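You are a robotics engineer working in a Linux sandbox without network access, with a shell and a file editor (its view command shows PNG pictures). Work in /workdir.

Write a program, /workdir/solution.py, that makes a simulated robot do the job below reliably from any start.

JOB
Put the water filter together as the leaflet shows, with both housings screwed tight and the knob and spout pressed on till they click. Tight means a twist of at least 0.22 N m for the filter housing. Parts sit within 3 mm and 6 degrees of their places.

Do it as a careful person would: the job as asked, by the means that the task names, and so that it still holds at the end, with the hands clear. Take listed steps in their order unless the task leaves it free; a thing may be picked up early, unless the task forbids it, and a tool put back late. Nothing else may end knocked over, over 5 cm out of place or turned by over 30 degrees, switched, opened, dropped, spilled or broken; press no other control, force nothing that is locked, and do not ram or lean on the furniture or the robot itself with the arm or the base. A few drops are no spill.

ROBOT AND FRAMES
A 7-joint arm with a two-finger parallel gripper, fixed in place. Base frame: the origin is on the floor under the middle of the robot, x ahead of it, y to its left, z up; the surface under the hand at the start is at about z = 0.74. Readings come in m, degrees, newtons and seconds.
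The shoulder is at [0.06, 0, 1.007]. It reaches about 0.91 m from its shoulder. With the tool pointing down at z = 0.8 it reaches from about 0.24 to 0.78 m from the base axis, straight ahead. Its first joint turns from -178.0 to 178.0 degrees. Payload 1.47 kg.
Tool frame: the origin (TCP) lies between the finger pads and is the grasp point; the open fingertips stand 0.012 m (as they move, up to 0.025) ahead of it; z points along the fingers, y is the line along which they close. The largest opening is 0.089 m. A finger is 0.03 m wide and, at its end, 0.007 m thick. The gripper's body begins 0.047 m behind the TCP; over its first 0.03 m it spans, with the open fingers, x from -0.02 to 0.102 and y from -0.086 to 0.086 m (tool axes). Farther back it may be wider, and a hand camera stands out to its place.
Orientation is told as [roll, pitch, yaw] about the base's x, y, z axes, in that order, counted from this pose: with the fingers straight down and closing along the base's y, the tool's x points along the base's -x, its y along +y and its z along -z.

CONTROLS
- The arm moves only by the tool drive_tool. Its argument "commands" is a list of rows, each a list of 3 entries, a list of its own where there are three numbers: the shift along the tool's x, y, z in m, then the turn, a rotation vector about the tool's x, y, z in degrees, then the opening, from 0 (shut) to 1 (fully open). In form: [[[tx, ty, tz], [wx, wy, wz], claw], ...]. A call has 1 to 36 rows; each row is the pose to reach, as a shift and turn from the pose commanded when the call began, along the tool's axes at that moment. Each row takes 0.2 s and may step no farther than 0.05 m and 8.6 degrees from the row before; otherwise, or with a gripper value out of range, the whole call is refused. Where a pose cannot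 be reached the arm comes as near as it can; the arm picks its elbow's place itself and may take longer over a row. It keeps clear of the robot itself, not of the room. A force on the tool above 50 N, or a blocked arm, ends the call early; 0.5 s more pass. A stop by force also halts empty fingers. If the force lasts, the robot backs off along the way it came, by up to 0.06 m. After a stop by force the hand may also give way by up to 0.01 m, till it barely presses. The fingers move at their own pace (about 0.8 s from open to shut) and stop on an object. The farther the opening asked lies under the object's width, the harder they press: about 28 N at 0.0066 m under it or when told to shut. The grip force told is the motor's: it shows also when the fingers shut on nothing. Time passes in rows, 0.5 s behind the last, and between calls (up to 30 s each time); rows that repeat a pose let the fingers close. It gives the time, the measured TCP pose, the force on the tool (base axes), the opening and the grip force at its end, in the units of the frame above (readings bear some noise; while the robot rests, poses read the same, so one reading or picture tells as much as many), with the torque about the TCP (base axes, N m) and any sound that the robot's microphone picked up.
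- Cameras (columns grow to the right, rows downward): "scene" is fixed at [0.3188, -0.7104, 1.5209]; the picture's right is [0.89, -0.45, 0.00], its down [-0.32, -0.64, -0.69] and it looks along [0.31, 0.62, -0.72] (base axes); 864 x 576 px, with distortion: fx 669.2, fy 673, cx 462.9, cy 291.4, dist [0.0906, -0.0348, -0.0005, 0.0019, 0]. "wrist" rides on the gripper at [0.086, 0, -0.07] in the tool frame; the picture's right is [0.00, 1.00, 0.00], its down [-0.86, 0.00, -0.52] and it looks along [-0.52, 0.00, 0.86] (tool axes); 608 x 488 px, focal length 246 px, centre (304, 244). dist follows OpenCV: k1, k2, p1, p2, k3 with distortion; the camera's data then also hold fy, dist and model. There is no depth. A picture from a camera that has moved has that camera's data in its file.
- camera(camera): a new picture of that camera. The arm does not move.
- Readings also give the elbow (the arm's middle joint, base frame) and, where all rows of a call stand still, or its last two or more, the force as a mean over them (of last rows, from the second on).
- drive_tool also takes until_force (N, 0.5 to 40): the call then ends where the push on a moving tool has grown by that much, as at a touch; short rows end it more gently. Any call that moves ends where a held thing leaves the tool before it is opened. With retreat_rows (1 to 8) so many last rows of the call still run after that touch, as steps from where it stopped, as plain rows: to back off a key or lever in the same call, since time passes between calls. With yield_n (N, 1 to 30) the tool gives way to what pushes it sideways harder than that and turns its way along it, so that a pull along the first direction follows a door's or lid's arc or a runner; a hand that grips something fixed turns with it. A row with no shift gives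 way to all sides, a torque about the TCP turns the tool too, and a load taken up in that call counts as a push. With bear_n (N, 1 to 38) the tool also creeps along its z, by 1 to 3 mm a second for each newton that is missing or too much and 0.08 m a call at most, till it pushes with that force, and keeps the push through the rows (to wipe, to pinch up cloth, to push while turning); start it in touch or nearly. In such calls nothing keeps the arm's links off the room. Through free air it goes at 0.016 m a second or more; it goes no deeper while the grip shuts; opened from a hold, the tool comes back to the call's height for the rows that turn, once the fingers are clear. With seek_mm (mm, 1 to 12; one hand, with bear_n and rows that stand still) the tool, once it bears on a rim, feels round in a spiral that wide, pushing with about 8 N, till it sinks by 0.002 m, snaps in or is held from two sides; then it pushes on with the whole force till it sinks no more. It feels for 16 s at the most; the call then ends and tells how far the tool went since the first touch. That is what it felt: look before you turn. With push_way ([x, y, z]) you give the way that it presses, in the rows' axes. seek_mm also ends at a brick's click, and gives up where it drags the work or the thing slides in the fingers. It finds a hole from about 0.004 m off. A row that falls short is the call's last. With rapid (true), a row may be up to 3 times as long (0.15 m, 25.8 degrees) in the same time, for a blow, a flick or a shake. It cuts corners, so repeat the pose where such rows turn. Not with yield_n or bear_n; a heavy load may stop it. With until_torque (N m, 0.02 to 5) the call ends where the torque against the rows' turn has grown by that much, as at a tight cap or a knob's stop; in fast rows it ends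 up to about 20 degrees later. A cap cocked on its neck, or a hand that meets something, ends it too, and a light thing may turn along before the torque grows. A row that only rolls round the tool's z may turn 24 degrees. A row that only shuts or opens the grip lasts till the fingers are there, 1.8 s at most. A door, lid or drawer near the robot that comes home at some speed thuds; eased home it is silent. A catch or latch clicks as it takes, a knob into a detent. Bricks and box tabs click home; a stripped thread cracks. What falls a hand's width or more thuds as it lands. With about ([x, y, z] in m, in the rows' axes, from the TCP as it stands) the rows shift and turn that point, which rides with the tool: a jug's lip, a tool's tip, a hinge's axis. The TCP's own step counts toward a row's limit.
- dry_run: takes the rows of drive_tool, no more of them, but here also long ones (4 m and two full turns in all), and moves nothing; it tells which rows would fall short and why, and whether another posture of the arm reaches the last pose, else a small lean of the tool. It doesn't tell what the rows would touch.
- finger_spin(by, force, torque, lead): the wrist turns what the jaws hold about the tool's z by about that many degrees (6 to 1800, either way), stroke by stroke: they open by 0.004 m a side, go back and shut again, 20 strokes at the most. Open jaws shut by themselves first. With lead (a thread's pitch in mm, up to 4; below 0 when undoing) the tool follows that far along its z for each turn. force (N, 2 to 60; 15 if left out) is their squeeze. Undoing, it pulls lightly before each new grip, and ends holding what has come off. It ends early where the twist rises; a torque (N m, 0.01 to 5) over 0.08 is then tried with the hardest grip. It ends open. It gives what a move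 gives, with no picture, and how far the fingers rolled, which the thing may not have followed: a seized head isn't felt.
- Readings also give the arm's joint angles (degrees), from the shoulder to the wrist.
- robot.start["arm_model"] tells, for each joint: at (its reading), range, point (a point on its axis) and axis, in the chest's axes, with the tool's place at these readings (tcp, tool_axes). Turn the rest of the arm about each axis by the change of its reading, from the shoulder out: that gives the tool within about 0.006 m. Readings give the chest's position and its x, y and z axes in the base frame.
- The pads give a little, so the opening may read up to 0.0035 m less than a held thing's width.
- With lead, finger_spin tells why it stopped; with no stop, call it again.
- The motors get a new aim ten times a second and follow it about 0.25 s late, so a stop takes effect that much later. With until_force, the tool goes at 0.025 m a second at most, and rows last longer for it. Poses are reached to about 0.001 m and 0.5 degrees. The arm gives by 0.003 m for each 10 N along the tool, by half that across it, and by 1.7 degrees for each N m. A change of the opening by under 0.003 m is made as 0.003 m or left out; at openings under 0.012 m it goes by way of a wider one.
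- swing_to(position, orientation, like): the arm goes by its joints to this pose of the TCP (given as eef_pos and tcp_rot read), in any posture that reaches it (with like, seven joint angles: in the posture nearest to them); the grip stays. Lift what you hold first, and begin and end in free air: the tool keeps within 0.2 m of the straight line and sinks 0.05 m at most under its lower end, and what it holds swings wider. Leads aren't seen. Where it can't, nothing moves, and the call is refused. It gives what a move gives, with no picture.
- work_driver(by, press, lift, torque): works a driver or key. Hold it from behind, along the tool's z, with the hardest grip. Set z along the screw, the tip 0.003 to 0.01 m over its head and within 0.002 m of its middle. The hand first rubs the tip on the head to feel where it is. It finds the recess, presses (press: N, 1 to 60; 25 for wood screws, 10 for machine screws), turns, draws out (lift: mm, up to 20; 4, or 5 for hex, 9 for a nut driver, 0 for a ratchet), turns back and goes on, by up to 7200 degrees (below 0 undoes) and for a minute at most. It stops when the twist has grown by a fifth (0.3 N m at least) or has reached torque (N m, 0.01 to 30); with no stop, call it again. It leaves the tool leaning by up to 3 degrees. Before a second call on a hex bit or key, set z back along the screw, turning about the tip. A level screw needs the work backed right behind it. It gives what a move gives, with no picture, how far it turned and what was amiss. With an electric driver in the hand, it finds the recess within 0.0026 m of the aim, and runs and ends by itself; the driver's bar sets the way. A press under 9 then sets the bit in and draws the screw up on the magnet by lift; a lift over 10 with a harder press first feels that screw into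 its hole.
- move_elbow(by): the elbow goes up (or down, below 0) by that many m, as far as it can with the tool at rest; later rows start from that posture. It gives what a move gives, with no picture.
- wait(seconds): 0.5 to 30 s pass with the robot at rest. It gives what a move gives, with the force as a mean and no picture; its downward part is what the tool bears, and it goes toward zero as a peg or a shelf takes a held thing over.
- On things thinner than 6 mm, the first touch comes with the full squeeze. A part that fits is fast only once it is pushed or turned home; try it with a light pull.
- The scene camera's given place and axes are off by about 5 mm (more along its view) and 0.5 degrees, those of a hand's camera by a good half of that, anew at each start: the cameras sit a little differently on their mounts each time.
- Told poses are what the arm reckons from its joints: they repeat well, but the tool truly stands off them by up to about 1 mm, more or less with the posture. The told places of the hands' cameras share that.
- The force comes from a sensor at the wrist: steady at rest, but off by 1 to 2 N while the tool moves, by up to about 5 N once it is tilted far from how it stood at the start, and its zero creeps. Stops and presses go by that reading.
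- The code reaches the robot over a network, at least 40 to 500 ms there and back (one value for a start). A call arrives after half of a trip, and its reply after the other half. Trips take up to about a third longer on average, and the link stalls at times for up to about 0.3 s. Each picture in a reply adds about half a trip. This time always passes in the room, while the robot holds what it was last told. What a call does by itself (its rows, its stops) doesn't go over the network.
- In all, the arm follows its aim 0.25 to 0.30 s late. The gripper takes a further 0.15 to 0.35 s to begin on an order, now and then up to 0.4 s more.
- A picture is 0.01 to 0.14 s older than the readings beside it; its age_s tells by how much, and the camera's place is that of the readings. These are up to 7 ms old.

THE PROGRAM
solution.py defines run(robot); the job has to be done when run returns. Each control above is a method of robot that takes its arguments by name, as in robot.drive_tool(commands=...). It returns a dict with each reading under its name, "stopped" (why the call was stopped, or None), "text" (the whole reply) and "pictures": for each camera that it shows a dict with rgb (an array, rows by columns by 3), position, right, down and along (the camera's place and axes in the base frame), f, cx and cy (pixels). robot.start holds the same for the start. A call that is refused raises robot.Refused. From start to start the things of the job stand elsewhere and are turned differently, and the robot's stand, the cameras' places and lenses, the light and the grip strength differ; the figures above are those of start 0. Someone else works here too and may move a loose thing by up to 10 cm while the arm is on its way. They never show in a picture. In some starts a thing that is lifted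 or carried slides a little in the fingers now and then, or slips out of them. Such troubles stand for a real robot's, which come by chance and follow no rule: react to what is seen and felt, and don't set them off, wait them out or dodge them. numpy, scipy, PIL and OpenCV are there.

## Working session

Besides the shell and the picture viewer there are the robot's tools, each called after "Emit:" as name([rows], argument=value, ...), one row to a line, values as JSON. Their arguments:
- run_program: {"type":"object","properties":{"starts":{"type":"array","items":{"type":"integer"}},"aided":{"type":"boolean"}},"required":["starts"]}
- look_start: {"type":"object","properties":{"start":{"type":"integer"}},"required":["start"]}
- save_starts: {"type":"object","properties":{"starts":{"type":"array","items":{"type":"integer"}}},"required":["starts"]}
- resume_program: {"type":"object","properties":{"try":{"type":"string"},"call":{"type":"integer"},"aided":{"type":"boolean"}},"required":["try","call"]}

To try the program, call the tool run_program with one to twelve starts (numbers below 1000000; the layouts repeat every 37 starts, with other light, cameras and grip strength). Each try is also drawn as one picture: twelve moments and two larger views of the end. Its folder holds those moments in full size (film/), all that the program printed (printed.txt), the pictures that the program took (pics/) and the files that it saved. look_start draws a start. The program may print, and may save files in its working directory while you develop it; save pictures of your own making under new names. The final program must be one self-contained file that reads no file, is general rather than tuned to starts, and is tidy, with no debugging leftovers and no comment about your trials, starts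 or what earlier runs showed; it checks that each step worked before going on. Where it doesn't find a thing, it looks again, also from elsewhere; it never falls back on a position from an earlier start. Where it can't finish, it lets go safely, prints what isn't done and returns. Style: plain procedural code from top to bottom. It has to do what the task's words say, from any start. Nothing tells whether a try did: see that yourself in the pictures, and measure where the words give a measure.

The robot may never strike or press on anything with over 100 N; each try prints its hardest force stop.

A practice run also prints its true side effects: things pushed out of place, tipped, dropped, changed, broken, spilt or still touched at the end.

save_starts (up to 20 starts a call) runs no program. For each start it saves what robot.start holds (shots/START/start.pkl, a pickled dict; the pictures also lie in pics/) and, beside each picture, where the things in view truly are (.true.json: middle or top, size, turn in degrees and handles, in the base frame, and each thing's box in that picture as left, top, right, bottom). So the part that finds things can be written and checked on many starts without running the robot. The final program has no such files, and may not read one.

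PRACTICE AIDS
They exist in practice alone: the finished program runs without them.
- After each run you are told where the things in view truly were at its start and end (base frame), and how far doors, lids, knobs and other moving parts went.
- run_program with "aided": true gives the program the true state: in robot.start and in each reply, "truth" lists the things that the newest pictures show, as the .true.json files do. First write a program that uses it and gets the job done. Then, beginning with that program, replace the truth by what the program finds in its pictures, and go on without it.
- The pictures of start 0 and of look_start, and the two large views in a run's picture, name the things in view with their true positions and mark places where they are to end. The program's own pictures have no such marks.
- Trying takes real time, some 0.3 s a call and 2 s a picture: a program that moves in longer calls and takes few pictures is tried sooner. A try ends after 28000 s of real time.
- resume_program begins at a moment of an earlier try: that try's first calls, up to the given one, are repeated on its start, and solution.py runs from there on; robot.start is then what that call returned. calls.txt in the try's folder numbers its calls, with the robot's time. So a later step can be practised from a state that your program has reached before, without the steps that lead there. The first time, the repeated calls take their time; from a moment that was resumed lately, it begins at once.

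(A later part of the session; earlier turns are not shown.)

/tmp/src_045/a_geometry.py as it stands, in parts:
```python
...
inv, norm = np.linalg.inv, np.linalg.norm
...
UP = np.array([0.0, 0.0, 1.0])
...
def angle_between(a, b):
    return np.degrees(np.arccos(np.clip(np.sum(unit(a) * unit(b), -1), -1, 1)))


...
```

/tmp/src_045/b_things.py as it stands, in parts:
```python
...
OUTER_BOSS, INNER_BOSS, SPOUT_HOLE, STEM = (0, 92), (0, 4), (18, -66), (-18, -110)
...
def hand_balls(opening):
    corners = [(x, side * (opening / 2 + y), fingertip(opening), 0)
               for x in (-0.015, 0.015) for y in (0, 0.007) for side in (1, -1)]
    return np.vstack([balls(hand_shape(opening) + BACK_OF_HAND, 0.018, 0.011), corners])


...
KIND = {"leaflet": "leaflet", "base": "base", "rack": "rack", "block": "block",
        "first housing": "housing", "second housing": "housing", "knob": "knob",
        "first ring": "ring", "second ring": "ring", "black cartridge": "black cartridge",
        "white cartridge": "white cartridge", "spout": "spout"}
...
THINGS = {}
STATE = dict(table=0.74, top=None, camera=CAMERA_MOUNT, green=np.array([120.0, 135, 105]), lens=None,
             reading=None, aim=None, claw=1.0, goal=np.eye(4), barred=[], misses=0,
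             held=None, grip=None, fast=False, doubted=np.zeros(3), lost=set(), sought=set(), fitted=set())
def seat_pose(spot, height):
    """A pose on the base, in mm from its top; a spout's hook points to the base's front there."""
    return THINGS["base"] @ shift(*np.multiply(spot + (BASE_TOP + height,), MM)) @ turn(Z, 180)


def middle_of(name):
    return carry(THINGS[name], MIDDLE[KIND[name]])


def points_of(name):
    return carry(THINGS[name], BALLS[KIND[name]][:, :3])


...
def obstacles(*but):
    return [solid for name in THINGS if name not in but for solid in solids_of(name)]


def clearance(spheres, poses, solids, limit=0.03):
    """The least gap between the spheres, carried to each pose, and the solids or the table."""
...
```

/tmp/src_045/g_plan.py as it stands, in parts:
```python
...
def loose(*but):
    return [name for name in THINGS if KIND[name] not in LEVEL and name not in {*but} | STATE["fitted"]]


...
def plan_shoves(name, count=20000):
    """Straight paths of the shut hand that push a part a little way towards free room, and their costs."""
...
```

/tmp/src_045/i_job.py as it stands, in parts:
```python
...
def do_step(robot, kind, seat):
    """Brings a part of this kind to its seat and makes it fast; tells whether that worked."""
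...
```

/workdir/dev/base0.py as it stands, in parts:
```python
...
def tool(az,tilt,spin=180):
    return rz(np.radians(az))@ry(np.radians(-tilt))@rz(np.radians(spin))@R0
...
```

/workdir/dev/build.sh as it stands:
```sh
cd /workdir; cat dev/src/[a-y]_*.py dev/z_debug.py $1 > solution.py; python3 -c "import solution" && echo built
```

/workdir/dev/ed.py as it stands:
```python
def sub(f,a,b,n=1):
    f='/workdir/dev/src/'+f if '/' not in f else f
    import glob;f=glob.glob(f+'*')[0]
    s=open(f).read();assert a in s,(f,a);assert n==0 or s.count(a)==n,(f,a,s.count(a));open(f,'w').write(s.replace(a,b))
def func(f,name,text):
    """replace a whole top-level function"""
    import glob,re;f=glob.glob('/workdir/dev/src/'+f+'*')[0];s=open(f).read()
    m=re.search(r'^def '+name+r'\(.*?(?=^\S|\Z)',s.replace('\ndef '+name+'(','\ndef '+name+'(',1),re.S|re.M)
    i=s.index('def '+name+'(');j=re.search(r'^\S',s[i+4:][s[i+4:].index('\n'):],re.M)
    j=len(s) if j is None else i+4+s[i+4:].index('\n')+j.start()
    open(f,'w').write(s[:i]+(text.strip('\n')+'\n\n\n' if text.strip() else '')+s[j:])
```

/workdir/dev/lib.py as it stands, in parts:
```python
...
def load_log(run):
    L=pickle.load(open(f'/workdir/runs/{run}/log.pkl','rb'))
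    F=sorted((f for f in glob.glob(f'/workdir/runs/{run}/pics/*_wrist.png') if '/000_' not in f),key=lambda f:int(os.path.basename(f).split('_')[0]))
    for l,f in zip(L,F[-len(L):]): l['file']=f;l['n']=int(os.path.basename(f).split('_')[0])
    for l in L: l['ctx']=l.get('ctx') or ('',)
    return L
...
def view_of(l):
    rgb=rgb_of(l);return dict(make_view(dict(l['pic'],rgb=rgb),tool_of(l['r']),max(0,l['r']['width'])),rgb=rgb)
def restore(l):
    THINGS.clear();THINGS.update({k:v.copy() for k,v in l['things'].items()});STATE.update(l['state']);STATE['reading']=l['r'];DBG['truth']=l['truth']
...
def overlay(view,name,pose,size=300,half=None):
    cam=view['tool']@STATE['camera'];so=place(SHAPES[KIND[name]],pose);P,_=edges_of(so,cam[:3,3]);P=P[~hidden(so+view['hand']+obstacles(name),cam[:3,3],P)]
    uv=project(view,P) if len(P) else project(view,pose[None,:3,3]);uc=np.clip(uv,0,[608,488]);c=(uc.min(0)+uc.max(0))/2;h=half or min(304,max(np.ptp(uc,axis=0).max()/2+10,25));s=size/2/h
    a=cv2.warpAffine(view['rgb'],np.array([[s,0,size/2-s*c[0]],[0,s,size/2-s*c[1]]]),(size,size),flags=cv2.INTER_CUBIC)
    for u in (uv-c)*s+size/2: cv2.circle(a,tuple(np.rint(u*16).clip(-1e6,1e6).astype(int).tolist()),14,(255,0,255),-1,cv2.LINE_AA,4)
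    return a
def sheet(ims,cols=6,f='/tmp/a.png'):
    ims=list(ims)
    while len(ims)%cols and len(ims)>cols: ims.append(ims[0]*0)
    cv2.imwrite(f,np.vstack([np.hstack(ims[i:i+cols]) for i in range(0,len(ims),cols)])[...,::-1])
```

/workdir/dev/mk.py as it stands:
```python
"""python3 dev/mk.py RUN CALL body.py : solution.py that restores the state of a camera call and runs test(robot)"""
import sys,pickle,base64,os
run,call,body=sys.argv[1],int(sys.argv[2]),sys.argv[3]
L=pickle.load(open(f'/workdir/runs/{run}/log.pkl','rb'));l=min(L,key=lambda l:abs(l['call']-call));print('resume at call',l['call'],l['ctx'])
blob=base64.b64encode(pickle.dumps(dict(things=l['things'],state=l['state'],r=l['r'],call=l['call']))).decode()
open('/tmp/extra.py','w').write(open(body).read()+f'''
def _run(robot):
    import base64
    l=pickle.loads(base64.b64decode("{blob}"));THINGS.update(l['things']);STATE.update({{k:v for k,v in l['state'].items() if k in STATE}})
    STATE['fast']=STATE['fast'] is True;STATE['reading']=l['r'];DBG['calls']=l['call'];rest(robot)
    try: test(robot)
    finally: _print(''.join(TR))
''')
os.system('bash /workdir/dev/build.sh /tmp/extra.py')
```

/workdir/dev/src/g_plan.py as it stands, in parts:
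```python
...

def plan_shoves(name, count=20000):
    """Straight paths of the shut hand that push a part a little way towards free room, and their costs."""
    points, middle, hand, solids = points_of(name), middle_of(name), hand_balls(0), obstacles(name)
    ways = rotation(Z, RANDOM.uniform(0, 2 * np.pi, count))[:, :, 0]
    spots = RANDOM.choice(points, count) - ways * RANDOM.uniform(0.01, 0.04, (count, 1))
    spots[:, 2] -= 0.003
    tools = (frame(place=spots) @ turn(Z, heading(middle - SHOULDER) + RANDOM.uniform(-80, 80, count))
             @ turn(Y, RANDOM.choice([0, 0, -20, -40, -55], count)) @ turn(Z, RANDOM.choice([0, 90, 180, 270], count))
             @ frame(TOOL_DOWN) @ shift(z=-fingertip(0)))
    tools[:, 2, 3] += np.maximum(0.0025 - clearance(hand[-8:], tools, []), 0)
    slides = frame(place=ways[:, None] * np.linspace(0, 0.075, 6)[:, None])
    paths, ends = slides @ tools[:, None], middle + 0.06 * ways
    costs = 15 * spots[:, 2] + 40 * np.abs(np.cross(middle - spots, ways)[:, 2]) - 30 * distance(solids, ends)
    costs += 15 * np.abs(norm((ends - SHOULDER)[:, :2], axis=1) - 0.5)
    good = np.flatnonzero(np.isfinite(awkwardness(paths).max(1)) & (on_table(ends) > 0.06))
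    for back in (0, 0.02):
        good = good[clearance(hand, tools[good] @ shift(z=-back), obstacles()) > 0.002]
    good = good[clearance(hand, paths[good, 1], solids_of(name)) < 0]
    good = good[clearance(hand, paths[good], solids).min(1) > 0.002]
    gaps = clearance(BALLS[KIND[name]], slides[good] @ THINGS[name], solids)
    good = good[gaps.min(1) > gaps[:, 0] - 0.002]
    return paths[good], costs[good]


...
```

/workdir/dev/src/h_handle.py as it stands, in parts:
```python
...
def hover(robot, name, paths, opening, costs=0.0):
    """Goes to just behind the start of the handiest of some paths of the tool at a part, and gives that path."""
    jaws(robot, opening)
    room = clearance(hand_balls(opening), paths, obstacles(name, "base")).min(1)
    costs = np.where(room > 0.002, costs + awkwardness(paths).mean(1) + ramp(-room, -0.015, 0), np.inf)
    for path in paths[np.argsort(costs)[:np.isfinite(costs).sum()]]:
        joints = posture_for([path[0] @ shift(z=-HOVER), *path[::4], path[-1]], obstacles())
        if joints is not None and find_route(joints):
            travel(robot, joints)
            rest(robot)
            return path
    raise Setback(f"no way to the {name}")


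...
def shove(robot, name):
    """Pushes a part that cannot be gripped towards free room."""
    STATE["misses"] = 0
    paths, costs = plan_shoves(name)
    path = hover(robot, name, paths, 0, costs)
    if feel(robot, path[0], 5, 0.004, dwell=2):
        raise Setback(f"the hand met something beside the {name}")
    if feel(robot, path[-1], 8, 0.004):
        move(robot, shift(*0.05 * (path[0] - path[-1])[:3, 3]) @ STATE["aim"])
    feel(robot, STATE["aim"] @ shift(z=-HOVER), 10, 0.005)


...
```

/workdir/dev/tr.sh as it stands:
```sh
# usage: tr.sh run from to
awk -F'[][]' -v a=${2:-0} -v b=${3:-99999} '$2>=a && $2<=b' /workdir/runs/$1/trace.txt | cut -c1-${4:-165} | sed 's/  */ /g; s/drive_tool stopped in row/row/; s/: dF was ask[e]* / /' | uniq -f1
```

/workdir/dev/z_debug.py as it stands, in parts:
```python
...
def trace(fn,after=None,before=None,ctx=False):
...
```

Emit:
run_program(starts=[0,3,7,11,14,17,20,23], aided=true)

```text
start 0: the program ran to its end; ended at 2068 s after 1159 calls; force stops 0; side effects: none; picture: runs/045_start0/film.png
truly, at the start (base frame, m): sealing ring middle [0.59, -0.345, 0.754], turned -90.0 degrees; white filter cartridge middle [0.515, -0.017, 0.787], turned 167.0 degrees; sealing ring middle [0.59, -0.435, 0.754], turned -90.0 degrees; black filter cartridge middle [0.803, -0.045, 0.787], turned 32.0 degrees; filter housing middle [0.764, 0.11, 0.768], turned 89.0 degrees; filter housing middle [0.531, 0.176, 0.768], turned -22.0 degrees; spout middle [0.767, -0.08, 0.751], turned -67.0 degrees; tap knob middle [0.736, -0.208, 0.751], turned 24.0 degrees
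truly, at the end (base frame, m): sealing ring middle [0.64, -0.008, 0.77], turned -83.0 degrees; white filter cartridge middle [0.641, -0.008, 0.83], turned 166.0 degrees; sealing ring middle [0.64, -0.096, 0.77], turned -79.0 degrees; black filter cartridge middle [0.641, -0.096, 0.83], turned -27.0 degrees; filter housing middle [0.64, -0.008, 0.839], turned 122.0 degrees; filter housing middle [0.64, -0.096, 0.839], turned -123.0 degrees; spout middle [0.637, -0.166, 0.831], turned -90.0 degrees; tap knob middle [0.622, -0.21, 0.779], turned 29.0 degrees
trying again: (drop) first ring
trying again: (drop) second ring
trying again: (drop) black cartridge
trying again: (drop) first housing
trying again: (drop) spout
trying again: no place for the held part
trying again: no place for the held part
the spout does not go in, and is taken anew
the filter is put together
cpu 212 pics 139

start 3: the program ran to its end; ended at 1430 s after 907 calls; force stops 0; side effects: wf housing0 on the floor; picture: runs/045_start3/film.png
truly, at the start (base frame, m): sealing ring middle [0.54, -0.145, 0.754], turned -90.0 degrees; white filter cartridge middle [0.452, 0.28, 0.787], turned 52.0 degrees; sealing ring middle [0.54, -0.235, 0.754], turned -90.0 degrees; black filter cartridge middle [0.74, 0.474, 0.787], turned 136.0 degrees; filter housing middle [0.473, 0.118, 0.768], turned -157.0 degrees; filter housing middle [0.674, 0.311, 0.768], turned -90.0 degrees; spout middle [0.666, 0.111, 0.751], turned 108.0 degrees; tap knob middle [0.677, -0.036, 0.751], turned 14.0 degrees
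truly, at the end (base frame, m): sealing ring middle [0.59, 0.192, 0.77], turned -71.0 degrees; white filter cartridge middle [0.59, 0.193, 0.83], turned 14.0 degrees; sealing ring middle [0.59, 0.104, 0.77], turned -88.0 degrees; black filter cartridge middle [0.59, 0.104, 0.83], turned 24.0 degrees; filter housing middle [0.674, 0.311, 0.768], turned -90.0 degrees; spout middle [0.666, 0.111, 0.751], turned 108.0 degrees; tap knob middle [0.677, -0.036, 0.751], turned 14.0 degrees
trying again: (drop) first ring
trying again: the fingers missed the first ring
trying again: the fingers missed the first ring
trying again: the fingers missed the first ring
trying again: (drop) white cartridge
trying again: (drop) black cartridge
trying again: (drop) first housing
trying again: the first housing could not be measured
trying again: the first housing could not be measured
trying again: the first housing could not be measured
not done: outer housing, inner housing, knob, spout
cpu 213 pics 230

start 7: the program ran to its end; ended at 847 s after 532 calls; force stops 0; side effects: none; picture: runs/045_start7/film.png
truly, at the start (base frame, m): sealing ring middle [0.587, -0.148, 0.754], turned -91.0 degrees; white filter cartridge middle [0.54, 0.068, 0.787], turned -16.0 degrees; sealing ring middle [0.59, -0.235, 0.754], turned -90.0 degrees; black filter cartridge middle [0.515, 0.292, 0.787], turned -51.0 degrees; filter housing middle [0.822, 0.25, 0.768], turned 86.0 degrees; filter housing middle [0.563, 0.452, 0.768], turned -27.0 degrees; spout middle [0.569, -0.078, 0.75], turned -132.0 degrees; tap knob middle [0.813, -0.206, 0.751], turned -111.0 degrees
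truly, at the end (base frame, m): sealing ring middle [0.639, 0.192, 0.77], turned -83.0 degrees; white filter cartridge middle [0.54, 0.068, 0.787], turned -16.0 degrees; sealing ring middle [0.615, -0.087, 0.761], turned -99.0 degrees; black filter cartridge middle [0.515, 0.292, 0.787], turned -51.0 degrees; filter housing middle [0.822, 0.25, 0.768], turned 86.0 degrees; filter housing middle [0.563, 0.452, 0.768], turned -27.0 degrees; spout middle [0.569, -0.078, 0.75], turned -132.0 degrees; tap knob middle [0.813, -0.206, 0.751], turned -111.0 degrees
trying again: (drop) first ring
trying again: (drop) second ring
trying again: no way to the second ring
trying again: no way to the second ring
trying again: no way to the second ring
trying again: no way to the second ring
trying again: no way to the second ring
trying again: no way to the second ring
trying again: no way to the second ring
trying again: no way to the second ring
trying again: no way to the second ring
trying again: no way to the second ring
trying again: no way to the second ring
trying again: no way to the second ring
trying again: no way to the second ring
trying again: no way to the second ring
trying again: no way to the second ring
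trying again: no way to the second ring
trying again: no way to the second ring
not done: inner ring, white cartridge, black cartridge, outer housing, inner housing, knob, spout
cpu 132 pics 104

start 11: the program ran to its end; ended at 1343 s after 718 calls; force stops 0; side effects: none; picture: runs/045_start11/film.png
truly, at the start (base frame, m): sealing ring middle [0.54, -0.295, 0.754], turned -90.0 degrees; white filter cartridge middle [0.543, 0.145, 0.787], turned 6.0 degrees; sealing ring middle [0.54, -0.385, 0.754], turned -90.0 degrees; black filter cartridge middle [0.524, 0.207, 0.787], turned -166.0 degrees; filter housing middle [0.522, 0.312, 0.768], turned 104.0 degrees; filter housing middle [0.676, 0.177, 0.768], turned 167.0 degrees; spout middle [0.469, -0.031, 0.751], turned 74.0 degrees; tap knob middle [0.568, -0.458, 0.751], turned -93.0 degrees
truly, at the end (base frame, m): sealing ring middle [0.59, 0.042, 0.77], turned -94.0 degrees; white filter cartridge middle [0.59, 0.042, 0.83], turned 36.0 degrees; sealing ring middle [0.589, -0.046, 0.77], turned -88.0 degrees; black filter cartridge middle [0.59, -0.045, 0.83], turned -138.0 degrees; filter housing middle [0.59, -0.046, 0.839], turned -104.0 degrees; filter housing middle [0.59, 0.042, 0.839], turned -54.0 degrees; spout middle [0.587, -0.116, 0.831], turned -90.0 degrees; tap knob middle [0.572, -0.16, 0.779], turned -59.0 degrees
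trying again: (drop) first ring
trying again: (drop) black cartridge
trying again: (drop) first housing
trying again: (drop) second housing
trying again: (drop) knob
the filter is put together
cpu 171 pics 124

start 14: the program ran to its end; ended at 1491 s after 786 calls; force stops 0; side effects: none; picture: runs/045_start14/film.png
truly, at the start (base frame, m): sealing ring middle [0.538, -0.245, 0.754], turned -89.0 degrees; white filter cartridge middle [0.439, -0.009, 0.787], turned -76.0 degrees; sealing ring middle [0.54, -0.335, 0.754], turned -90.0 degrees; black filter cartridge middle [0.436, 0.083, 0.787], turned 175.0 degrees; filter housing middle [0.498, 0.278, 0.768], turned 157.0 degrees; filter housing middle [0.62, 0.22, 0.768], turned -84.0 degrees; spout middle [0.689, -0.124, 0.751], turned -81.0 degrees; tap knob middle [0.373, -0.104, 0.751], turned 105.0 degrees
truly, at the end (base frame, m): sealing ring middle [0.59, 0.092, 0.77], turned -108.0 degrees; white filter cartridge middle [0.59, 0.092, 0.83], turned -76.0 degrees; sealing ring middle [0.59, 0.004, 0.77], turned -89.0 degrees; black filter cartridge middle [0.589, 0.004, 0.83], turned -180.0 degrees; filter housing middle [0.59, 0.004, 0.839], turned -140.0 degrees; filter housing middle [0.59, 0.092, 0.839], turned -8.0 degrees; spout middle [0.587, -0.066, 0.831], turned -90.0 degrees; tap knob middle [0.572, -0.11, 0.779], turned 134.0 degrees
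trying again: (drop) second ring
trying again: (drop) first ring
trying again: (drop) second housing
trying again: (drop) first housing
trying again: (drop) knob
the filter is put together
cpu 181 pics 145

start 17: the program ran to its end; ended at 1415 s after 723 calls; force stops 0; side effects: none; picture: runs/045_start17/film.png
truly, at the start (base frame, m): sealing ring middle [0.54, -0.245, 0.754], turned -90.0 degrees; white filter cartridge middle [0.435, -0.044, 0.787], turned 84.0 degrees; sealing ring middle [0.539, -0.33, 0.754], turned -87.0 degrees; black filter cartridge middle [0.76, 0.345, 0.787], turned 176.0 degrees; filter housing middle [0.497, 0.344, 0.768], turned -44.0 degrees; filter housing middle [0.5, 0.186, 0.768], turned 74.0 degrees; spout middle [0.643, -0.291, 0.75], turned -168.0 degrees; tap knob middle [0.516, 0.012, 0.751], turned -121.0 degrees
truly, at the end (base frame, m): 
trying again: (drop) second ring
trying again: (drop) white cartridge
trying again: (drop) black cartridge
trying again: (drop) first housing
trying again: (drop) knob
the filter is put together
cpu 169 pics 124

start 20: the program ran to its end; ended at 1320 s after 662 calls; force stops 0; side effects: none; picture: runs/045_start20/film.png
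truly, at the start (base frame, m): sealing ring middle [0.315, -0.591, 0.754], turned -135.0 degrees; white filter cartridge middle [0.373, -0.365, 0.787], turned -68.0 degrees; sealing ring middle [0.251, -0.654, 0.754], turned -135.0 degrees; black filter cartridge middle [0.637, -0.267, 0.787], turned 155.0 degrees; filter housing middle [0.487, -0.278, 0.768], turned 32.0 degrees; filter housing middle [0.717, -0.48, 0.768], turned -155.0 degrees; spout middle [0.639, -0.417, 0.751], turned 35.0 degrees; tap knob middle [0.136, -0.539, 0.751], turned 10.0 degrees
truly, at the end (base frame, m): 
trying again: (drop) second ring
trying again: the hand met something on its way to the spout
trying again: (drop) spout
trying again: (drop) white cartridge
trying again: (drop) second housing
trying again: no way to the second housing
trying again: (drop) first housing
trying again: no way to the first housing
trying again: no way to the first housing
trying again: no way to the first housing
trying again: no way to the first housing
trying again: no way to the first housing
trying again: no way to the first housing
trying again: no way to the first housing
trying again: no way to the first housing
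trying again: no way to the first housing
trying again: no way to the first housing
trying again: no way to the first housing
trying again: no way to the first housing
trying again: no way to the first housing
not done: outer housing, inner housing, knob, spout
cpu 213 pics 123

start 23: the program ran to its end; ended at 1364 s after 724 calls; force stops 0; side effects: none; picture: runs/045_start23/film.png
truly, at the start (base frame, m): sealing ring middle [0.59, 0.315, 0.754], turned -45.0 degrees; white filter cartridge middle [0.367, 0.478, 0.787], turned 82.0 degrees; sealing ring middle [0.654, 0.251, 0.754], turned -45.0 degrees; black filter cartridge middle [0.438, 0.744, 0.787], turned 137.0 degrees; filter housing middle [0.274, 0.644, 0.768], turned 116.0 degrees; filter housing middle [0.558, 0.636, 0.768], turned 105.0 degrees; spout middle [0.399, 0.323, 0.751], turned -151.0 degrees; tap knob middle [0.583, 0.485, 0.751], turned 114.0 degrees
truly, at the end (base frame, m): sealing ring middle [0.388, 0.589, 0.77], turned -26.0 degrees; white filter cartridge middle [0.388, 0.588, 0.83], turned -30.0 degrees; sealing ring middle [0.449, 0.526, 0.77], turned -55.0 degrees; black filter cartridge middle [0.45, 0.526, 0.83], turned 159.0 degrees; filter housing middle [0.45, 0.526, 0.839], turned -100.0 degrees; filter housing middle [0.387, 0.588, 0.839], turned 158.0 degrees; spout middle [0.497, 0.474, 0.831], turned -45.0 degrees; tap knob middle [0.518, 0.433, 0.779], turned 119.0 degrees
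trying again: (drop) first ring
trying again: (drop) second ring
trying again: (drop) white cartridge
trying again: stopped in row 4: the held thing left the tool; the commanded pose is now the measured one
trying again: stopped in row 13: the held thing left the tool; the commanded pose is now the measured one
trying again: (drop) first housing
trying again: it found no way there; nothing moved
the filter is put together
cpu 177 pics 123
```

```bash
cd /workdir; cat > /tmp/t88.py <<'E'
exec(open('/workdir/dev/lib.py').read())
ims=[]
for run,n in (('045_start7','second ring'),('045_start20','first housing')):
    L=load_log(run);S=[l for l in L if l['ctx'][:2]==('inspect',n)]
    for l in S[-4:]:
        restore(l);v=view_of(l);ims.append(overlay(v,n,THINGS[n],390,half=120 if 'ring' in n else 200))
sheet(ims,4)
E
python3 /tmp/t88.py; bash dev/tr.sh 045_start7 150 260 170 | head -14; echo; bash dev/tr.sh 045_start20 330 540 170 | grep -v "hold met"| head -48
```

```text
[151] picked met 0.83 w 0.0099 dz -0.7
[153] hold met 0.84/0.84 w 0.0099 d [-0.7 0.1 0.5 -0.6 -0.8 -0. ] err [ 1.5 -0.8 -0.5] true tilt 0 yaw -91.0
[153] place seat=True 0s tilt 0 yz -0.00 xz 0.00 spare 0.118
[156] !! trying again: (drop) second ring
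[159] find_missing second ring ['second ring']
[182] inspect 5s second ring at [ 0.616 -0.0873 0.7618] tilt 4.2 err [ 1. -0.3 0.8] true tilt 5 yaw -99.0
[182] plan second ring seat=True 0s None
[182] plan second ring seat=False 0s None
[182] plan second ring seat=True 0s cost 0.02 w 0.011/0.022 lean 0 tcp [ 0. 22.4 27.8465] tilt 4 yz 0.06 xz 0.05 spare 0.174
[182] plan second ring seat=True 0s None
[182] plan second ring seat=False 0s None
[189] inspect 2s spout at [ 0.567 -0.0816 0.7488] tilt 90.2 err [ 0.5 0.1 -0.8] true tilt 91 yaw -132.0
[189] shove second ring
[190] !! trying again: no way to the second ring

[335] inspect 2s white cartridge at [ 0.5881 -0.3869 0.8298] tilt 0.2 
[335] is_at True [ 0.6 -0.4 0.2] 
[335] ===== white cartridge True t=670
[346] inspect 1s black cartridge at [ 0.637 -0.2663 0.7876] tilt 0.0 
[346] plan first housing seat=False 1s cost 5.49 w 0.032/0.039 lean 90 tcp [ 17.4847 0. 132. ] tilt 50 yz 0.77 xz -0.00 spare 0.015
[346] plan second housing seat=False 1s cost 1.50 w 0.056/0.072 lean 40 tcp [ 9.3667 0. 68.1628] tilt 50 yz 0.00 xz 0.77 spare 0.282
[346] plan spout seat=False 2s cost 0.36 w 0.028/0.044 lean 90 tcp [ -0. -17.7303 30.6667] tilt 4 yz 0.00 xz 0.06 spare 0.244
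[346] plan black cartridge seat=True 2s cost 0.01 w 0.038/0.054 lean 0 tcp [ 0. 0. 70.0413] tilt 0 yz -0.00 xz -0.00 spare 0.085
[357] picked met 0.80 w 0.0376 dz -0.5
[359] place seat=True 0s tilt 0 yz -0.00 xz 0.00 spare 0.068
[367] row 26 z=0.8516 F=[0.3, 0.0, 0.2] w=0.0376
[367] lowered True [-0. -0.2 -0.5] F [0.3, 0.0, 0.2]
[378] inspect 1s black cartridge at [ 0.527 -0.4497 0.8295] tilt 0.4 
[378] is_at True [ 0.9 -0.6 0.3] 
[378] ===== black cartridge True t=750
[386] inspect 2s second housing at [ 0.4906 -0.2765 0.7681] tilt 90.0 
[386] plan first housing seat=False 1s cost 5.49 w 0.032/0.039 lean 90 tcp [ 17.4847 0. 132. ] tilt 50 yz 0.77 xz -0.00 spare 0.015
[386] plan spout seat=False 2s cost 0.36 w 0.028/0.044 lean 90 tcp [ -0. -17.7303 30.6667] tilt 4 yz 0.00 xz 0.06 spare 0.244
[386] plan second housing seat=True 1s cost 1.06 w 0.056/0.072 lean 40 tcp [ 9.3667 0. 80.4128] tilt 50 yz 0.00 xz 0.77 spare 0.285
[396] picked met 0.60 w 0.056 dz 0.2
[398] place seat=True 0s tilt 40 yz 0.00 xz -0.64 spare 0.062
[399] corrective swing [-7. 0. 9. 1. -3. -1. 2.]
[403] !! trying again: (drop) second housing
[406] find_missing second housing ['second housing']
[427] inspect 8s second housing at [ 0.9897 -0.3676 0.7681] tilt 90.0 
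[427] plan first housing seat=False 1s cost 5.44 w 0.032/0.039 lean 90 tcp [ 17.4847 0. 132. ] tilt 50 yz 0.77 xz -0.00 spare 0.014
[427] plan spout seat=False 2s cost 0.35 w 0.028/0.044 lean 90 tcp [ -0. -17.7303 30.6667] tilt 4 yz -0.00 xz 0.06 spare 0.244
[427] plan second housing seat=True 0s None
[427] plan second housing seat=False 0s None
[427] shove second housing
[428] !! trying again: no way to the second housing
[439] inspect 2s first housing at [ 0.7142 -0.4816 0.7681] tilt 90.0 
[439] plan spout seat=False 2s cost 0.35 w 0.028/0.044 lean 90 tcp [ -0. -17.7303 30.6667] tilt 4 yz -0.00 xz 0.06 spare 0.244
[439] plan first housing seat=True 0s cost 2.84 w 0.056/0.072 lean 90 tcp [14.572 0. 44.75 ] tilt 30 yz 0.50 xz -0.00 spare 0.024
[448] picked met 0.68 w 0.056 dz -0.4
[450] place seat=True 0s tilt 90 yz -0.00 xz 1.00 spare 0.147
[451] corrective swing [ 20. 4. -30. 1. 20. -10. -7.]
[455] !! trying again: (drop) first housing
[458] find_missing first housing ['first housing']
[478] inspect 8s first housing at [ 0.8131 -0.4728 0.7681] tilt 90.0 
[478] plan spout seat=False 1s cost 0.35 w 0.028/0.044 lean 90 tcp [ -0. -17.7303 30.6667] tilt 4 yz -0.00 xz 0.06 spare 0.244
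[478] plan first housing seat=True 0s None
[478] plan first housing seat=False 0s None
[478] plan first housing seat=True 0s None
[478] plan first housing seat=False 0s None
[478] shove first housing
[485] shoved
[493] inspect 2s first housing at [ 0.8194 -0.4716 0.7681] tilt 90.0 
```

View /tmp/a.png

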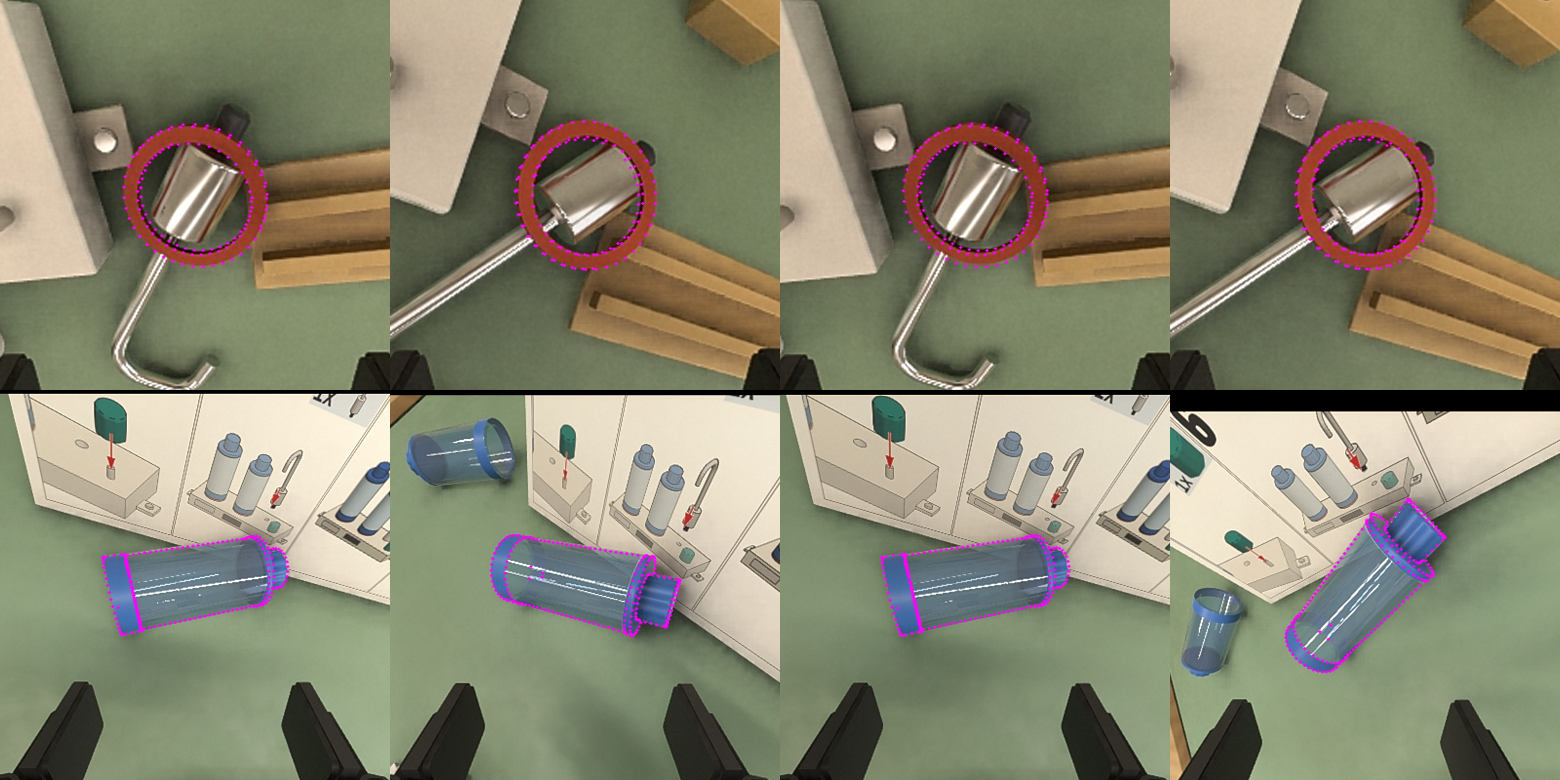

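```bash
cd /workdir; head -c 900 runs/045_start3/calls.txt; cat > /tmp/t89.py <<'E'
exec(open('/workdir/dev/lib.py').read())
import re
rows=[]
for d in sorted(glob.glob('/workdir/runs/0[34]*')):
    run=os.path.basename(d)
    if run[:3]<'037': continue
    try: L=load_log(run);T=open(d+'/trace.txt').read()
    except Exception: continue
    for m in re.finditer(r'\[(\d+)\] !! trying again: (\(drop\)|stopped in row \d+: the held thing left|the [a-z ]+ has left)',T):
        c=int(m.group(1));before=[l for l in L if l['call']<=c and l['state']['held']]
        after=[l for l in L if l['call']>c]
        if not before or not after: continue
        n=before[-1]['state']['held'][0]
        if n not in after[0]['things']: continue
        restore(after[0]);p0=middle_of(n);tilt=angle_between(THINGS[n][:3,2],UP)
        z=re.findall(r'\[%d\].*left the tool.*z=([0-9.]+)'%c,T)
        nxt=[l for l in after if n not in l['state']['lost'] and n in l['things']]
        if nxt: restore(nxt[0]);p1=middle_of(n)
        rows.append((KIND[n],m.group(2)[:6]=='(drop)',run[1:3]+'_'+run[9:],round(tilt),z and round(float(z[0])-0.74,2),round(norm((p1-p0)[:2]),2) if nxt else 9))
for k in sorted({r[:2] for r in rows}): _print(k,[r[2:] if r[5]>0.12 else r[5] for r in rows if r[:2]==k])
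E
python3 /tmp/t89.py | sed 's/np.float64//g'
```

```text
1 3.5 s swing_to
2 4.6 s wait
3 4.8 s camera
4 6.4 s swing_to
5 7.6 s wait
6 7.8 s camera
7 9.6 s swing_to
8 10.8 s wait
9 11.0 s camera
10 13.5 s swing_to
11 14.6 s wait
12 14.8 s camera
13 29.1 s swing_to
14 30.3 s wait
15 30.5 s camera
16 34.7 s swing_to
17 35.8 s swing_to
18 36.9 s wait
19 37.1 s camera
20 40.5 s swing_to
21 43.6 s swing_to
22 44.6 s swing_to
23 45.8 s wait
24 46.0 s camera
25 50.2 s swing_to
26 51.2 s swing_to
27 52.5 s wait
28 52.6 s camera
29 54.2 s swing_to
30 57.4 s swing_to
31 58.6 s wait
32 58.7 s camera
33 62.5 s swing_to
34 63.6 s swing_to
35 64.8 s wait
36 64.9 s camera
37 68.2 s swing_to
38 69.6 s swing_to
39 70.8 s wait
40 71.0 s camera
41 75.2 s swing_to
42 76.7 s swing_to
43 77.9 s wait
44 78.0 s camera
45 100.5 s drive_tool
46 102.3 s swing_to
47 103.4 s swing_to
48 104.6 s wait
49 104.8 s camera
50 106.9 s swing_to
51 108.0 s wait
52 108.2 s camera
53('black cartridge', False) [(0.09), (0.06), (0.05)]
('black cartridge', True) [(0.07), (0.04), (0.05), (0.11)]
('housing', False) [(0.05), (0.11), (0.12), (0.0), (0.12)]
('housing', True) [(0.04), (0.09), (0.03), (0.05), ('45_14', 91, [], (0.21)), ('45_17', 27, [], (0.18)), ('45_20', 0, [], (0.4)), ('45_20', 24, [], (0.21)), (0.0), ('45_3', 68, [], 9)]
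('knob', False) [(0.0)]
('knob', True) [('45_11', 10, [], (0.16)), (0.11), (0.04)]
('ring', False) [(0.04), (0.05), (0.0), (0.08), (0.0), (0.01), (0.07), (0.04), ('43_103', 4, 0.11, 9)]
('ring', True) [(0.06), (0.06), (0.05), (0.08), (0.05), (0.07), (0.05), (0.05), (0.07), (0.09), (0.07), (0.05)]
('spout', False) [('42_61', 31, 0.14, 9)]
('spout', True) [(0.07), (0.03)]
('white cartridge', True) [('45_17', 1, [], (0.15)), ('45_20', 0, [], (0.14)), ('45_23', 0, [], (0.31)), ('45_3', 0, [], (0.15))]
```

```bash
cd /workdir; bash dev/tr.sh 045_start0 600 1200 175 | grep -v "\] row [0-9]" | head -40; echo; bash dev/tr.sh 045_start3 60 230 175 | head -36
```

```text
[603] inspect 1s knob at [ 0.6213 -0.21 0.7785] tilt 0.0 err [-0.7 0. 0.5] true tilt 0 yaw 29.0
[603] is_at True [0.2 0. 0.1] 
[603] ===== knob True t=1184
[613] inspect 4s spout at [ 0.7869 -0.0833 0.7503] tilt 93.9 err [-0.4 -1. -0.6] true tilt 94 yaw -71.0
[613] plan spout seat=True 1s cost 2.63 w 0.028/0.044 lean 60 tcp [ 0. 19.8549 45.0709] tilt 34 yz 0.10 xz -0.55 spare 0.009
[622] picked met 0.53 w 0.0281 dz 0.6
[624] hold met 0.69/0.69 w 0.0281 d [-0.3 0.2 0.7 0. -0. 0.1] err [ 0.3 -0.5 -1.2] true tilt 94 yaw -67.0
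[624] place seat=True 1s tilt 60 yz 0.00 xz 0.87 spare 0.112
[627] !! trying again: (drop) spout
[630] find_missing spout ['spout']
[651] track: lost rack
[651] inspect 9s spout at [ 0.6979 -0.0177 0.7588] tilt 98.1 err [ 1. -7.7 -9.7] true tilt 107 yaw 52.0
[651] plan spout seat=True 1s cost 2.22 w 0.009/0.025 lean 90 tcp [ 0. 17.7568 96.6 ] tilt 13 yz 0.18 xz -0.14 spare 0.044
[660] picked met 0.47 w 0.0086 dz -0.0
[662] hold met 0.39/0.56 w 0.0086 d [-2.7 0.1 1.7 0. -0. 0. ] TAKEN [-2.7 0.1 1.7 0. -0. 0. ] err [ -1.4 -3.5 -12.7] true tilt 109 yaw 35.0
[662] !! trying again: no place for the held part
[666] hold met 0.57/0.57 w 0.0086 d [-0.1 0.1 -0.1 0. -0. 0. ] err [ -1.5 -2.8 -12.2] true tilt 109 yaw 35.0
[666] !! trying again: no place for the held part
[670] hold met 0.46/0.55 w 0.0086 d [ 4.3 0. -2.7 0. 0. -0. ] err [ -2.2 -3. -12.1] true tilt 109 yaw 36.0
[670] place seat=True 0s tilt 90 yz 0.00 xz 1.00 spare 0.093
[671] corrective swing [-11. 2. 19. 1. -12. -5. 5.]
[673] corrective swing [-6. 1. 9. 0. -6. -5. 1.]
[676] hold met 0.58/0.59 w 0.0086 d [ 0.5 0. 0.3 0. -0. 0. ] err [ 5.9 11.3 -1.1] true tilt 12 yaw -113.0
[1039] lowered False [-0.9 -0.4 39.7] F [0.0, -1.9, -0.8]
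[1039] !! the spout does not go in, and is taken anew
[1039] place seat=False 1s tilt 4 yz 0.00 xz -0.06 spare 0.255
[1040] corrective swing [ 9. -3. -13. -0. 8. 5. -3.]
[1042] corrective swing [ 15. -8. -19. -0. 18. 1. -12.]
[1044] corrective swing [ 10. -7. -11. 1. 11. -4. -8.]
[1047] hold met 0.36/0.47 w 0.0086 d [ 1.9 -0. -2.9 0. -0. 0. ] TAKEN [ 1.9 -0. -2.9 0. -0. 0. ] err [ 2.4 -0.3 -10.5] true tilt 109 yaw 178.0
[1052] lowered True [ 1.6 1.5 -1.3] F [-0.1, -1.8, -0.3]
[1077] inspect 5s spout at [0.5171 0.2035 0.7522] tilt 93.6 err [-1.9 0.9 0.8] true tilt 95 yaw -165.0
[1077] plan spout seat=True 2s cost 2.13 w 0.028/0.044 lean 50 tcp [ 0. 19.3673 48.5024] tilt 44 yz 0.00 xz 0.69 spare 0.317
[1088] picked met 0.50 w 0.0281 dz 0.3
[1090] hold met 0.52/0.55 w 0.0281 d [-0.9 -0. 0.4 0. 0. -0. ] err [-2.1 -0.4 0.5] true tilt 95 yaw -164.0
[1090] place seat=True 1s tilt 50 yz -0.00 xz -0.77 spare 0.064
[1091] corrective swing [ 14. 0. -14. -0. 1. 1. -0.]
[1093] corrective swing [ 24. 3. -32. -2. 14. 8. -6.]
[1097] hold met 0.54/0.54 w 0.0281 d [-1.3 0. 1.2 0. 0. -0. ] err [-0.2 -0.6 1.7] true tilt 2 yaw -106.0
[1102] lowered True [ 0.6 0.3 -0.5] F [0.1, -1.4, 0.9]

[60] row 9 z=0.7766 F=[-0.7, 0.1, 0.8] w=0.0221
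[63] picked met 0.85 w 0.0099 dz -1.2
[65] hold met 0.82/0.82 w 0.0099 d [ 0.7 -0.1 0.4 0.4 -1.1 -0. ] err [-1.5 1.1 -1. ] true tilt 0 yaw -92.0
[65] place seat=True 0s tilt 0 yz -0.00 xz 0.00 spare 0.166
[68] !! trying again: (drop) first ring
[71] find_missing first ring ['first ring']
[89] inspect 5s first ring at [ 0.5595 -0.0994 0.7473] tilt 13.5 err [-0.5 0.6 -0.7] true tilt 14 yaw -93.0
[89] plan first ring seat=True 0s cost 0.30 w 0.011/0.022 lean 0 tcp [ 0. 22.4 27.8465] tilt 13 yz 0.08 xz 0.22 spare 0.223
[96] row 5 z=0.7748 F=[-0.3, -0.3, 1.4] w=0.0218
[98] !! trying again: the fingers missed the first ring
[109] inspect 1s first ring at [ 0.5594 -0.0993 0.7476] tilt 13.7 err [-0.6 0.7 -0.4] true tilt 14 yaw -93.0
[109] plan first ring seat=True 0s cost 0.35 w 0.011/0.022 lean 0 tcp [ 0. 22.4 27.8465] tilt 14 yz 0.15 xz 0.18 spare 0.220
[117] row 7 z=0.7768 F=[-1.1, 0.1, 1.7] w=0.0218
[119] !! trying again: the fingers missed the first ring
[129] inspect 1s first ring at [ 0.5595 -0.0993 0.7478] tilt 13.9 err [-0.5 0.7 -0.2] true tilt 14 yaw -93.0
[129] shove first ring
[135] row 6 z=0.7721 F=[-0.4, 0.1, 0.8] w=0.0
[137] shoved
[144] inspect 1s first ring at [ 0.5528 -0.0927 0.7475] tilt 13.8 err [-0.2 0.3 -0.5] true tilt 14 yaw -82.0
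[144] plan first ring seat=True 0s cost 0.28 w 0.011/0.022 lean 0 tcp [ 0. 22.4 27.8465] tilt 14 yz 0.18 xz 0.15 spare 0.236
[152] row 7 z=0.7755 F=[-0.7, -0.1, 1.0] w=0.0221
[154] !! trying again: the fingers missed the first ring
[164] inspect 1s first ring at [ 0.5568 -0.0978 0.7477] tilt 13.8 err [-1.2 0.2 -1.3] true tilt 14 yaw -98.0
[164] plan first ring seat=True 0s cost 0.33 w 0.011/0.022 lean 0 tcp [ 0. 22.4 27.8465] tilt 14 yz 0.00 xz 0.24 spare 0.187
[175] picked met 0.85 w 0.0102 dz -2.1
[177] hold met 0.80/0.81 w 0.0102 d [ 0.6 0.5 0.4 0.7 -1.2 -0. ] err [ 0.1 0.3 -0.8] true tilt 14 yaw -96.0
[177] place seat=True 0s tilt 1 yz 0.01 xz 0.02 spare 0.128
[179] corrective swing [-9. 0. 10. 0. -6. -0. 4.]
[182] hold met 0.81/0.81 w 0.0102 d [-0.6 0.1 1.5 -0.6 -1. -0. ] err [-0.1 0.4 -1.3] true tilt 0 yaw -68.0
[185] row 25 z=0.8181 F=[-1.0, 0.0, 1.1] w=0.0102
[185] lowered True [-0.2 -0.2 -2.3] F [-1.0, 0.0, 1.1]
[195] inspect 1s first ring at [0.5897 0.1922 0.769 ] tilt 0.0 err [-0.3 0.2 -1. ] true tilt 0 yaw -71.0
[195] is_at True [0.2 0. 0. ] 
[195] ===== ring True t=337
[207] inspect 1s second ring at [ 0.5401 -0.2341 0.7531] tilt 0.0 err [ 0.1 0.9 -0.9] true tilt 0 yaw -90.0
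[207] plan second ring seat=True 0s cost 0.57 w 0.011/0.022 lean 0 tcp [ 0. 22.4 27.8465] tilt 0 yz -0.00 xz -0.00 spare 0.194
```

```bash
cd /workdir; cat > /tmp/e5.py <<'E'
exec(open('/workdir/dev/ed.py').read())
sub('g_','''def plan_shoves(name, count=20000):
    """Straight paths of the shut hand that push a part a little way towards free room, and their costs."""
    points, middle, hand, solids = points_of(name), middle_of(name), hand_balls(0), obstacles(name)
''','''def plan_shoves(name, solids, count=20000):
    """Straight paths of the shut hand that push a part a little way and clear of the solids, and their costs."""
    points, middle, hand = points_of(name), middle_of(name), hand_balls(0)
''')
sub('h_','''    room = clearance(hand_balls(opening), paths, obstacles(name, "base")).min(1)
''','''    room = np.minimum(clearance(hand_balls(opening), paths[:, 0], obstacles(name, "base")),
                      clearance(hand_balls(opening), paths, obstacles(name, "base", *loose())).min(1))
''')
sub('h_','''    """Pushes a part that cannot be gripped towards free room."""
    STATE["misses"] = 0
    paths, costs = plan_shoves(name)
''','''    """Pushes a part that cannot be gripped towards free room, if need be along with the loose parts round it."""
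    STATE["misses"] = 0
    paths, costs = plan_shoves(name, obstacles(name))
    if not len(paths):
        paths, costs = plan_shoves(name, obstacles(*loose()))
''')
E
python3 /tmp/e5.py; cat > /tmp/b1.py <<'E'
def test(robot):
    _print(do_step(robot,'ring',seat_pose(INNER_BOSS,0)))
E
python3 dev/mk.py 045_start7 189 /tmp/b1.py
```

```text
built
resume at call 189 ('inspect', 'spout')
```

Emit:
resume_program(try="045_start7", call=189, aided=true)

```text
start 7: the program ran to its end; ended at 1117 s after 475 calls; force stops 0; side effects: none; picture: runs/046_start7/film.png
truly, at the start (base frame, m): sealing ring middle [0.587, -0.148, 0.754], turned -91.0 degrees; white filter cartridge middle [0.54, 0.068, 0.787], turned -16.0 degrees; sealing ring middle [0.59, -0.235, 0.754], turned -90.0 degrees; black filter cartridge middle [0.515, 0.292, 0.787], turned -51.0 degrees; filter housing middle [0.822, 0.25, 0.768], turned 86.0 degrees; filter housing middle [0.563, 0.452, 0.768], turned -27.0 degrees; spout middle [0.569, -0.078, 0.75], turned -132.0 degrees; tap knob middle [0.813, -0.206, 0.751], turned -111.0 degrees
truly, at the end (base frame, m): sealing ring middle [0.639, 0.192, 0.77], turned -83.0 degrees; white filter cartridge middle [0.54, 0.068, 0.787], turned -16.0 degrees; sealing ring middle [0.64, 0.104, 0.77], turned -71.0 degrees; black filter cartridge middle [0.515, 0.292, 0.787], turned -51.0 degrees; filter housing middle [0.822, 0.25, 0.768], turned 86.0 degrees; filter housing middle [0.563, 0.452, 0.768], turned -27.0 degrees; spout middle [0.473, -0.091, 0.751], turned -148.0 degrees; tap knob middle [0.813, -0.206, 0.751], turned -111.0 degrees; leaflet middle [1.011, 0.03, 0.873], turned -90.0 degrees
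econd ring
[564] inspect 1s second ring at [ 0.5031 -0.0962  0.7508] tilt 35.9 err [-2.9 -5.2 -6.2] true tilt 35 yaw -39.0
[564] shove second ring
[568]     drive_tool stopped in row 11: dF was ask  z=0.7714 F=[-0.2, 0.1, 0.3] w=0.0
[568] !! trying again: the hand met something beside the second ring
[579] inspect 1s second ring at [ 0.5086 -0.0889  0.7473] tilt 10.4 err [ -0.4   4.1 -10.7] true tilt 35 yaw -44.0
[587] inspect 2s spout at [ 0.4728 -0.0965  0.7494] tilt 91.2 err [ 0.1 -0.1 -0.1] true tilt 91 yaw -101.0
[587] plan second ring seat=True 0s None
[587] plan second ring seat=False 0s None
[587] plan second ring seat=True 0s cost 0.19 w 0.011/0.022 lean 0 tcp [ 0.     22.4    27.8465] tilt 10 yz -0.18 xz 0.00 spare 0.251
[587] plan second ring seat=True 0s cost 0.19 w 0.011/0.022 lean 0 tcp [ 0.     22.4    27.8465] tilt 10 yz -0.18 xz 0.00 spare 0.251
[587] plan second ring seat=True 0s None
[587] plan second ring seat=False 0s None
[594] inspect 1s spout at [ 0.4731 -0.0966  0.7487] tilt 90.6 err [ 0.3 -0.2 -0.9] true tilt 91 yaw -101.0
[594] shove second ring
[602]     drive_tool stopped in row 6: dF was aske  z=0.7682 F=[0.1, -0.8, 0.4] w=0.0
[604] shoved
[614] inspect 1s second ring at [ 0.513  -0.0999  0.7455] tilt 9.8 err [ -0.    2.1 -10.5] true tilt 32 yaw -52.0
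[621]   track: moved 11.0 second ring at [ 0.5142 -0.1021  0.7565] tilt 31.6 err [ 1.2 -0.1  0.5] true tilt 32 yaw -52.0
[621] inspect 2s spout at [ 0.4726 -0.096   0.7498] tilt 93.0 err [-0.1 -0.5  0. ] true tilt 93 yaw -126.0
[621] plan second ring seat=True 0s cost 0.41 w 0.011/0.022 lean 0 tcp [ 0.     22.4    27.8465] tilt 32 yz -0.09 xz 0.52 spare 0.212
[632] picked met 0.79 w 0.0099 dz -2.5
[634] hold met 0.78/0.78 w 0.0099 d [-0.   0.1  1.7  1.1 -0.6 -0. ]  err [ 0.3 -0.6  0.2] true tilt 32 yaw -55.0
[634] place seat=True 0s tilt 0 yz 0.00 xz 0.00 spare 0.111
[638] hold met 0.77/0.77 w 0.0099 d [ 0.2  0.1  0.6  0.7  0.3 -0. ]  err [-0.2 -1.1  0. ] true tilt 1 yaw -68.0
[641]     drive_tool stopped in row 24: dF was ask  z=0.8199 F=[-0.6, 0.6, 0.3] w=0.0099
[641] lowered True [ 0.5 -0.  -0.6] F [-0.6, 0.6, 0.3]
[652] inspect 1s second ring at [0.6408 0.1041 0.7766] tilt 11.8 err [0.8 0.1 0.6] true tilt 12 yaw -72.0
[652]   is_at False [ 0.6  6.9 11.8] 
[660]     drive_tool stopped in row 14: dF was ask  z=0.7963 F=[-0.1, 0.9, 0.8] w=0.0437
[663]     drive_tool stopped in row 15: dF was ask  z=0.7959 F=[-0.3, 0.7, 0.1] w=0.0487
[664] ===== ring False t=1117

cpu 77 pics 80
```

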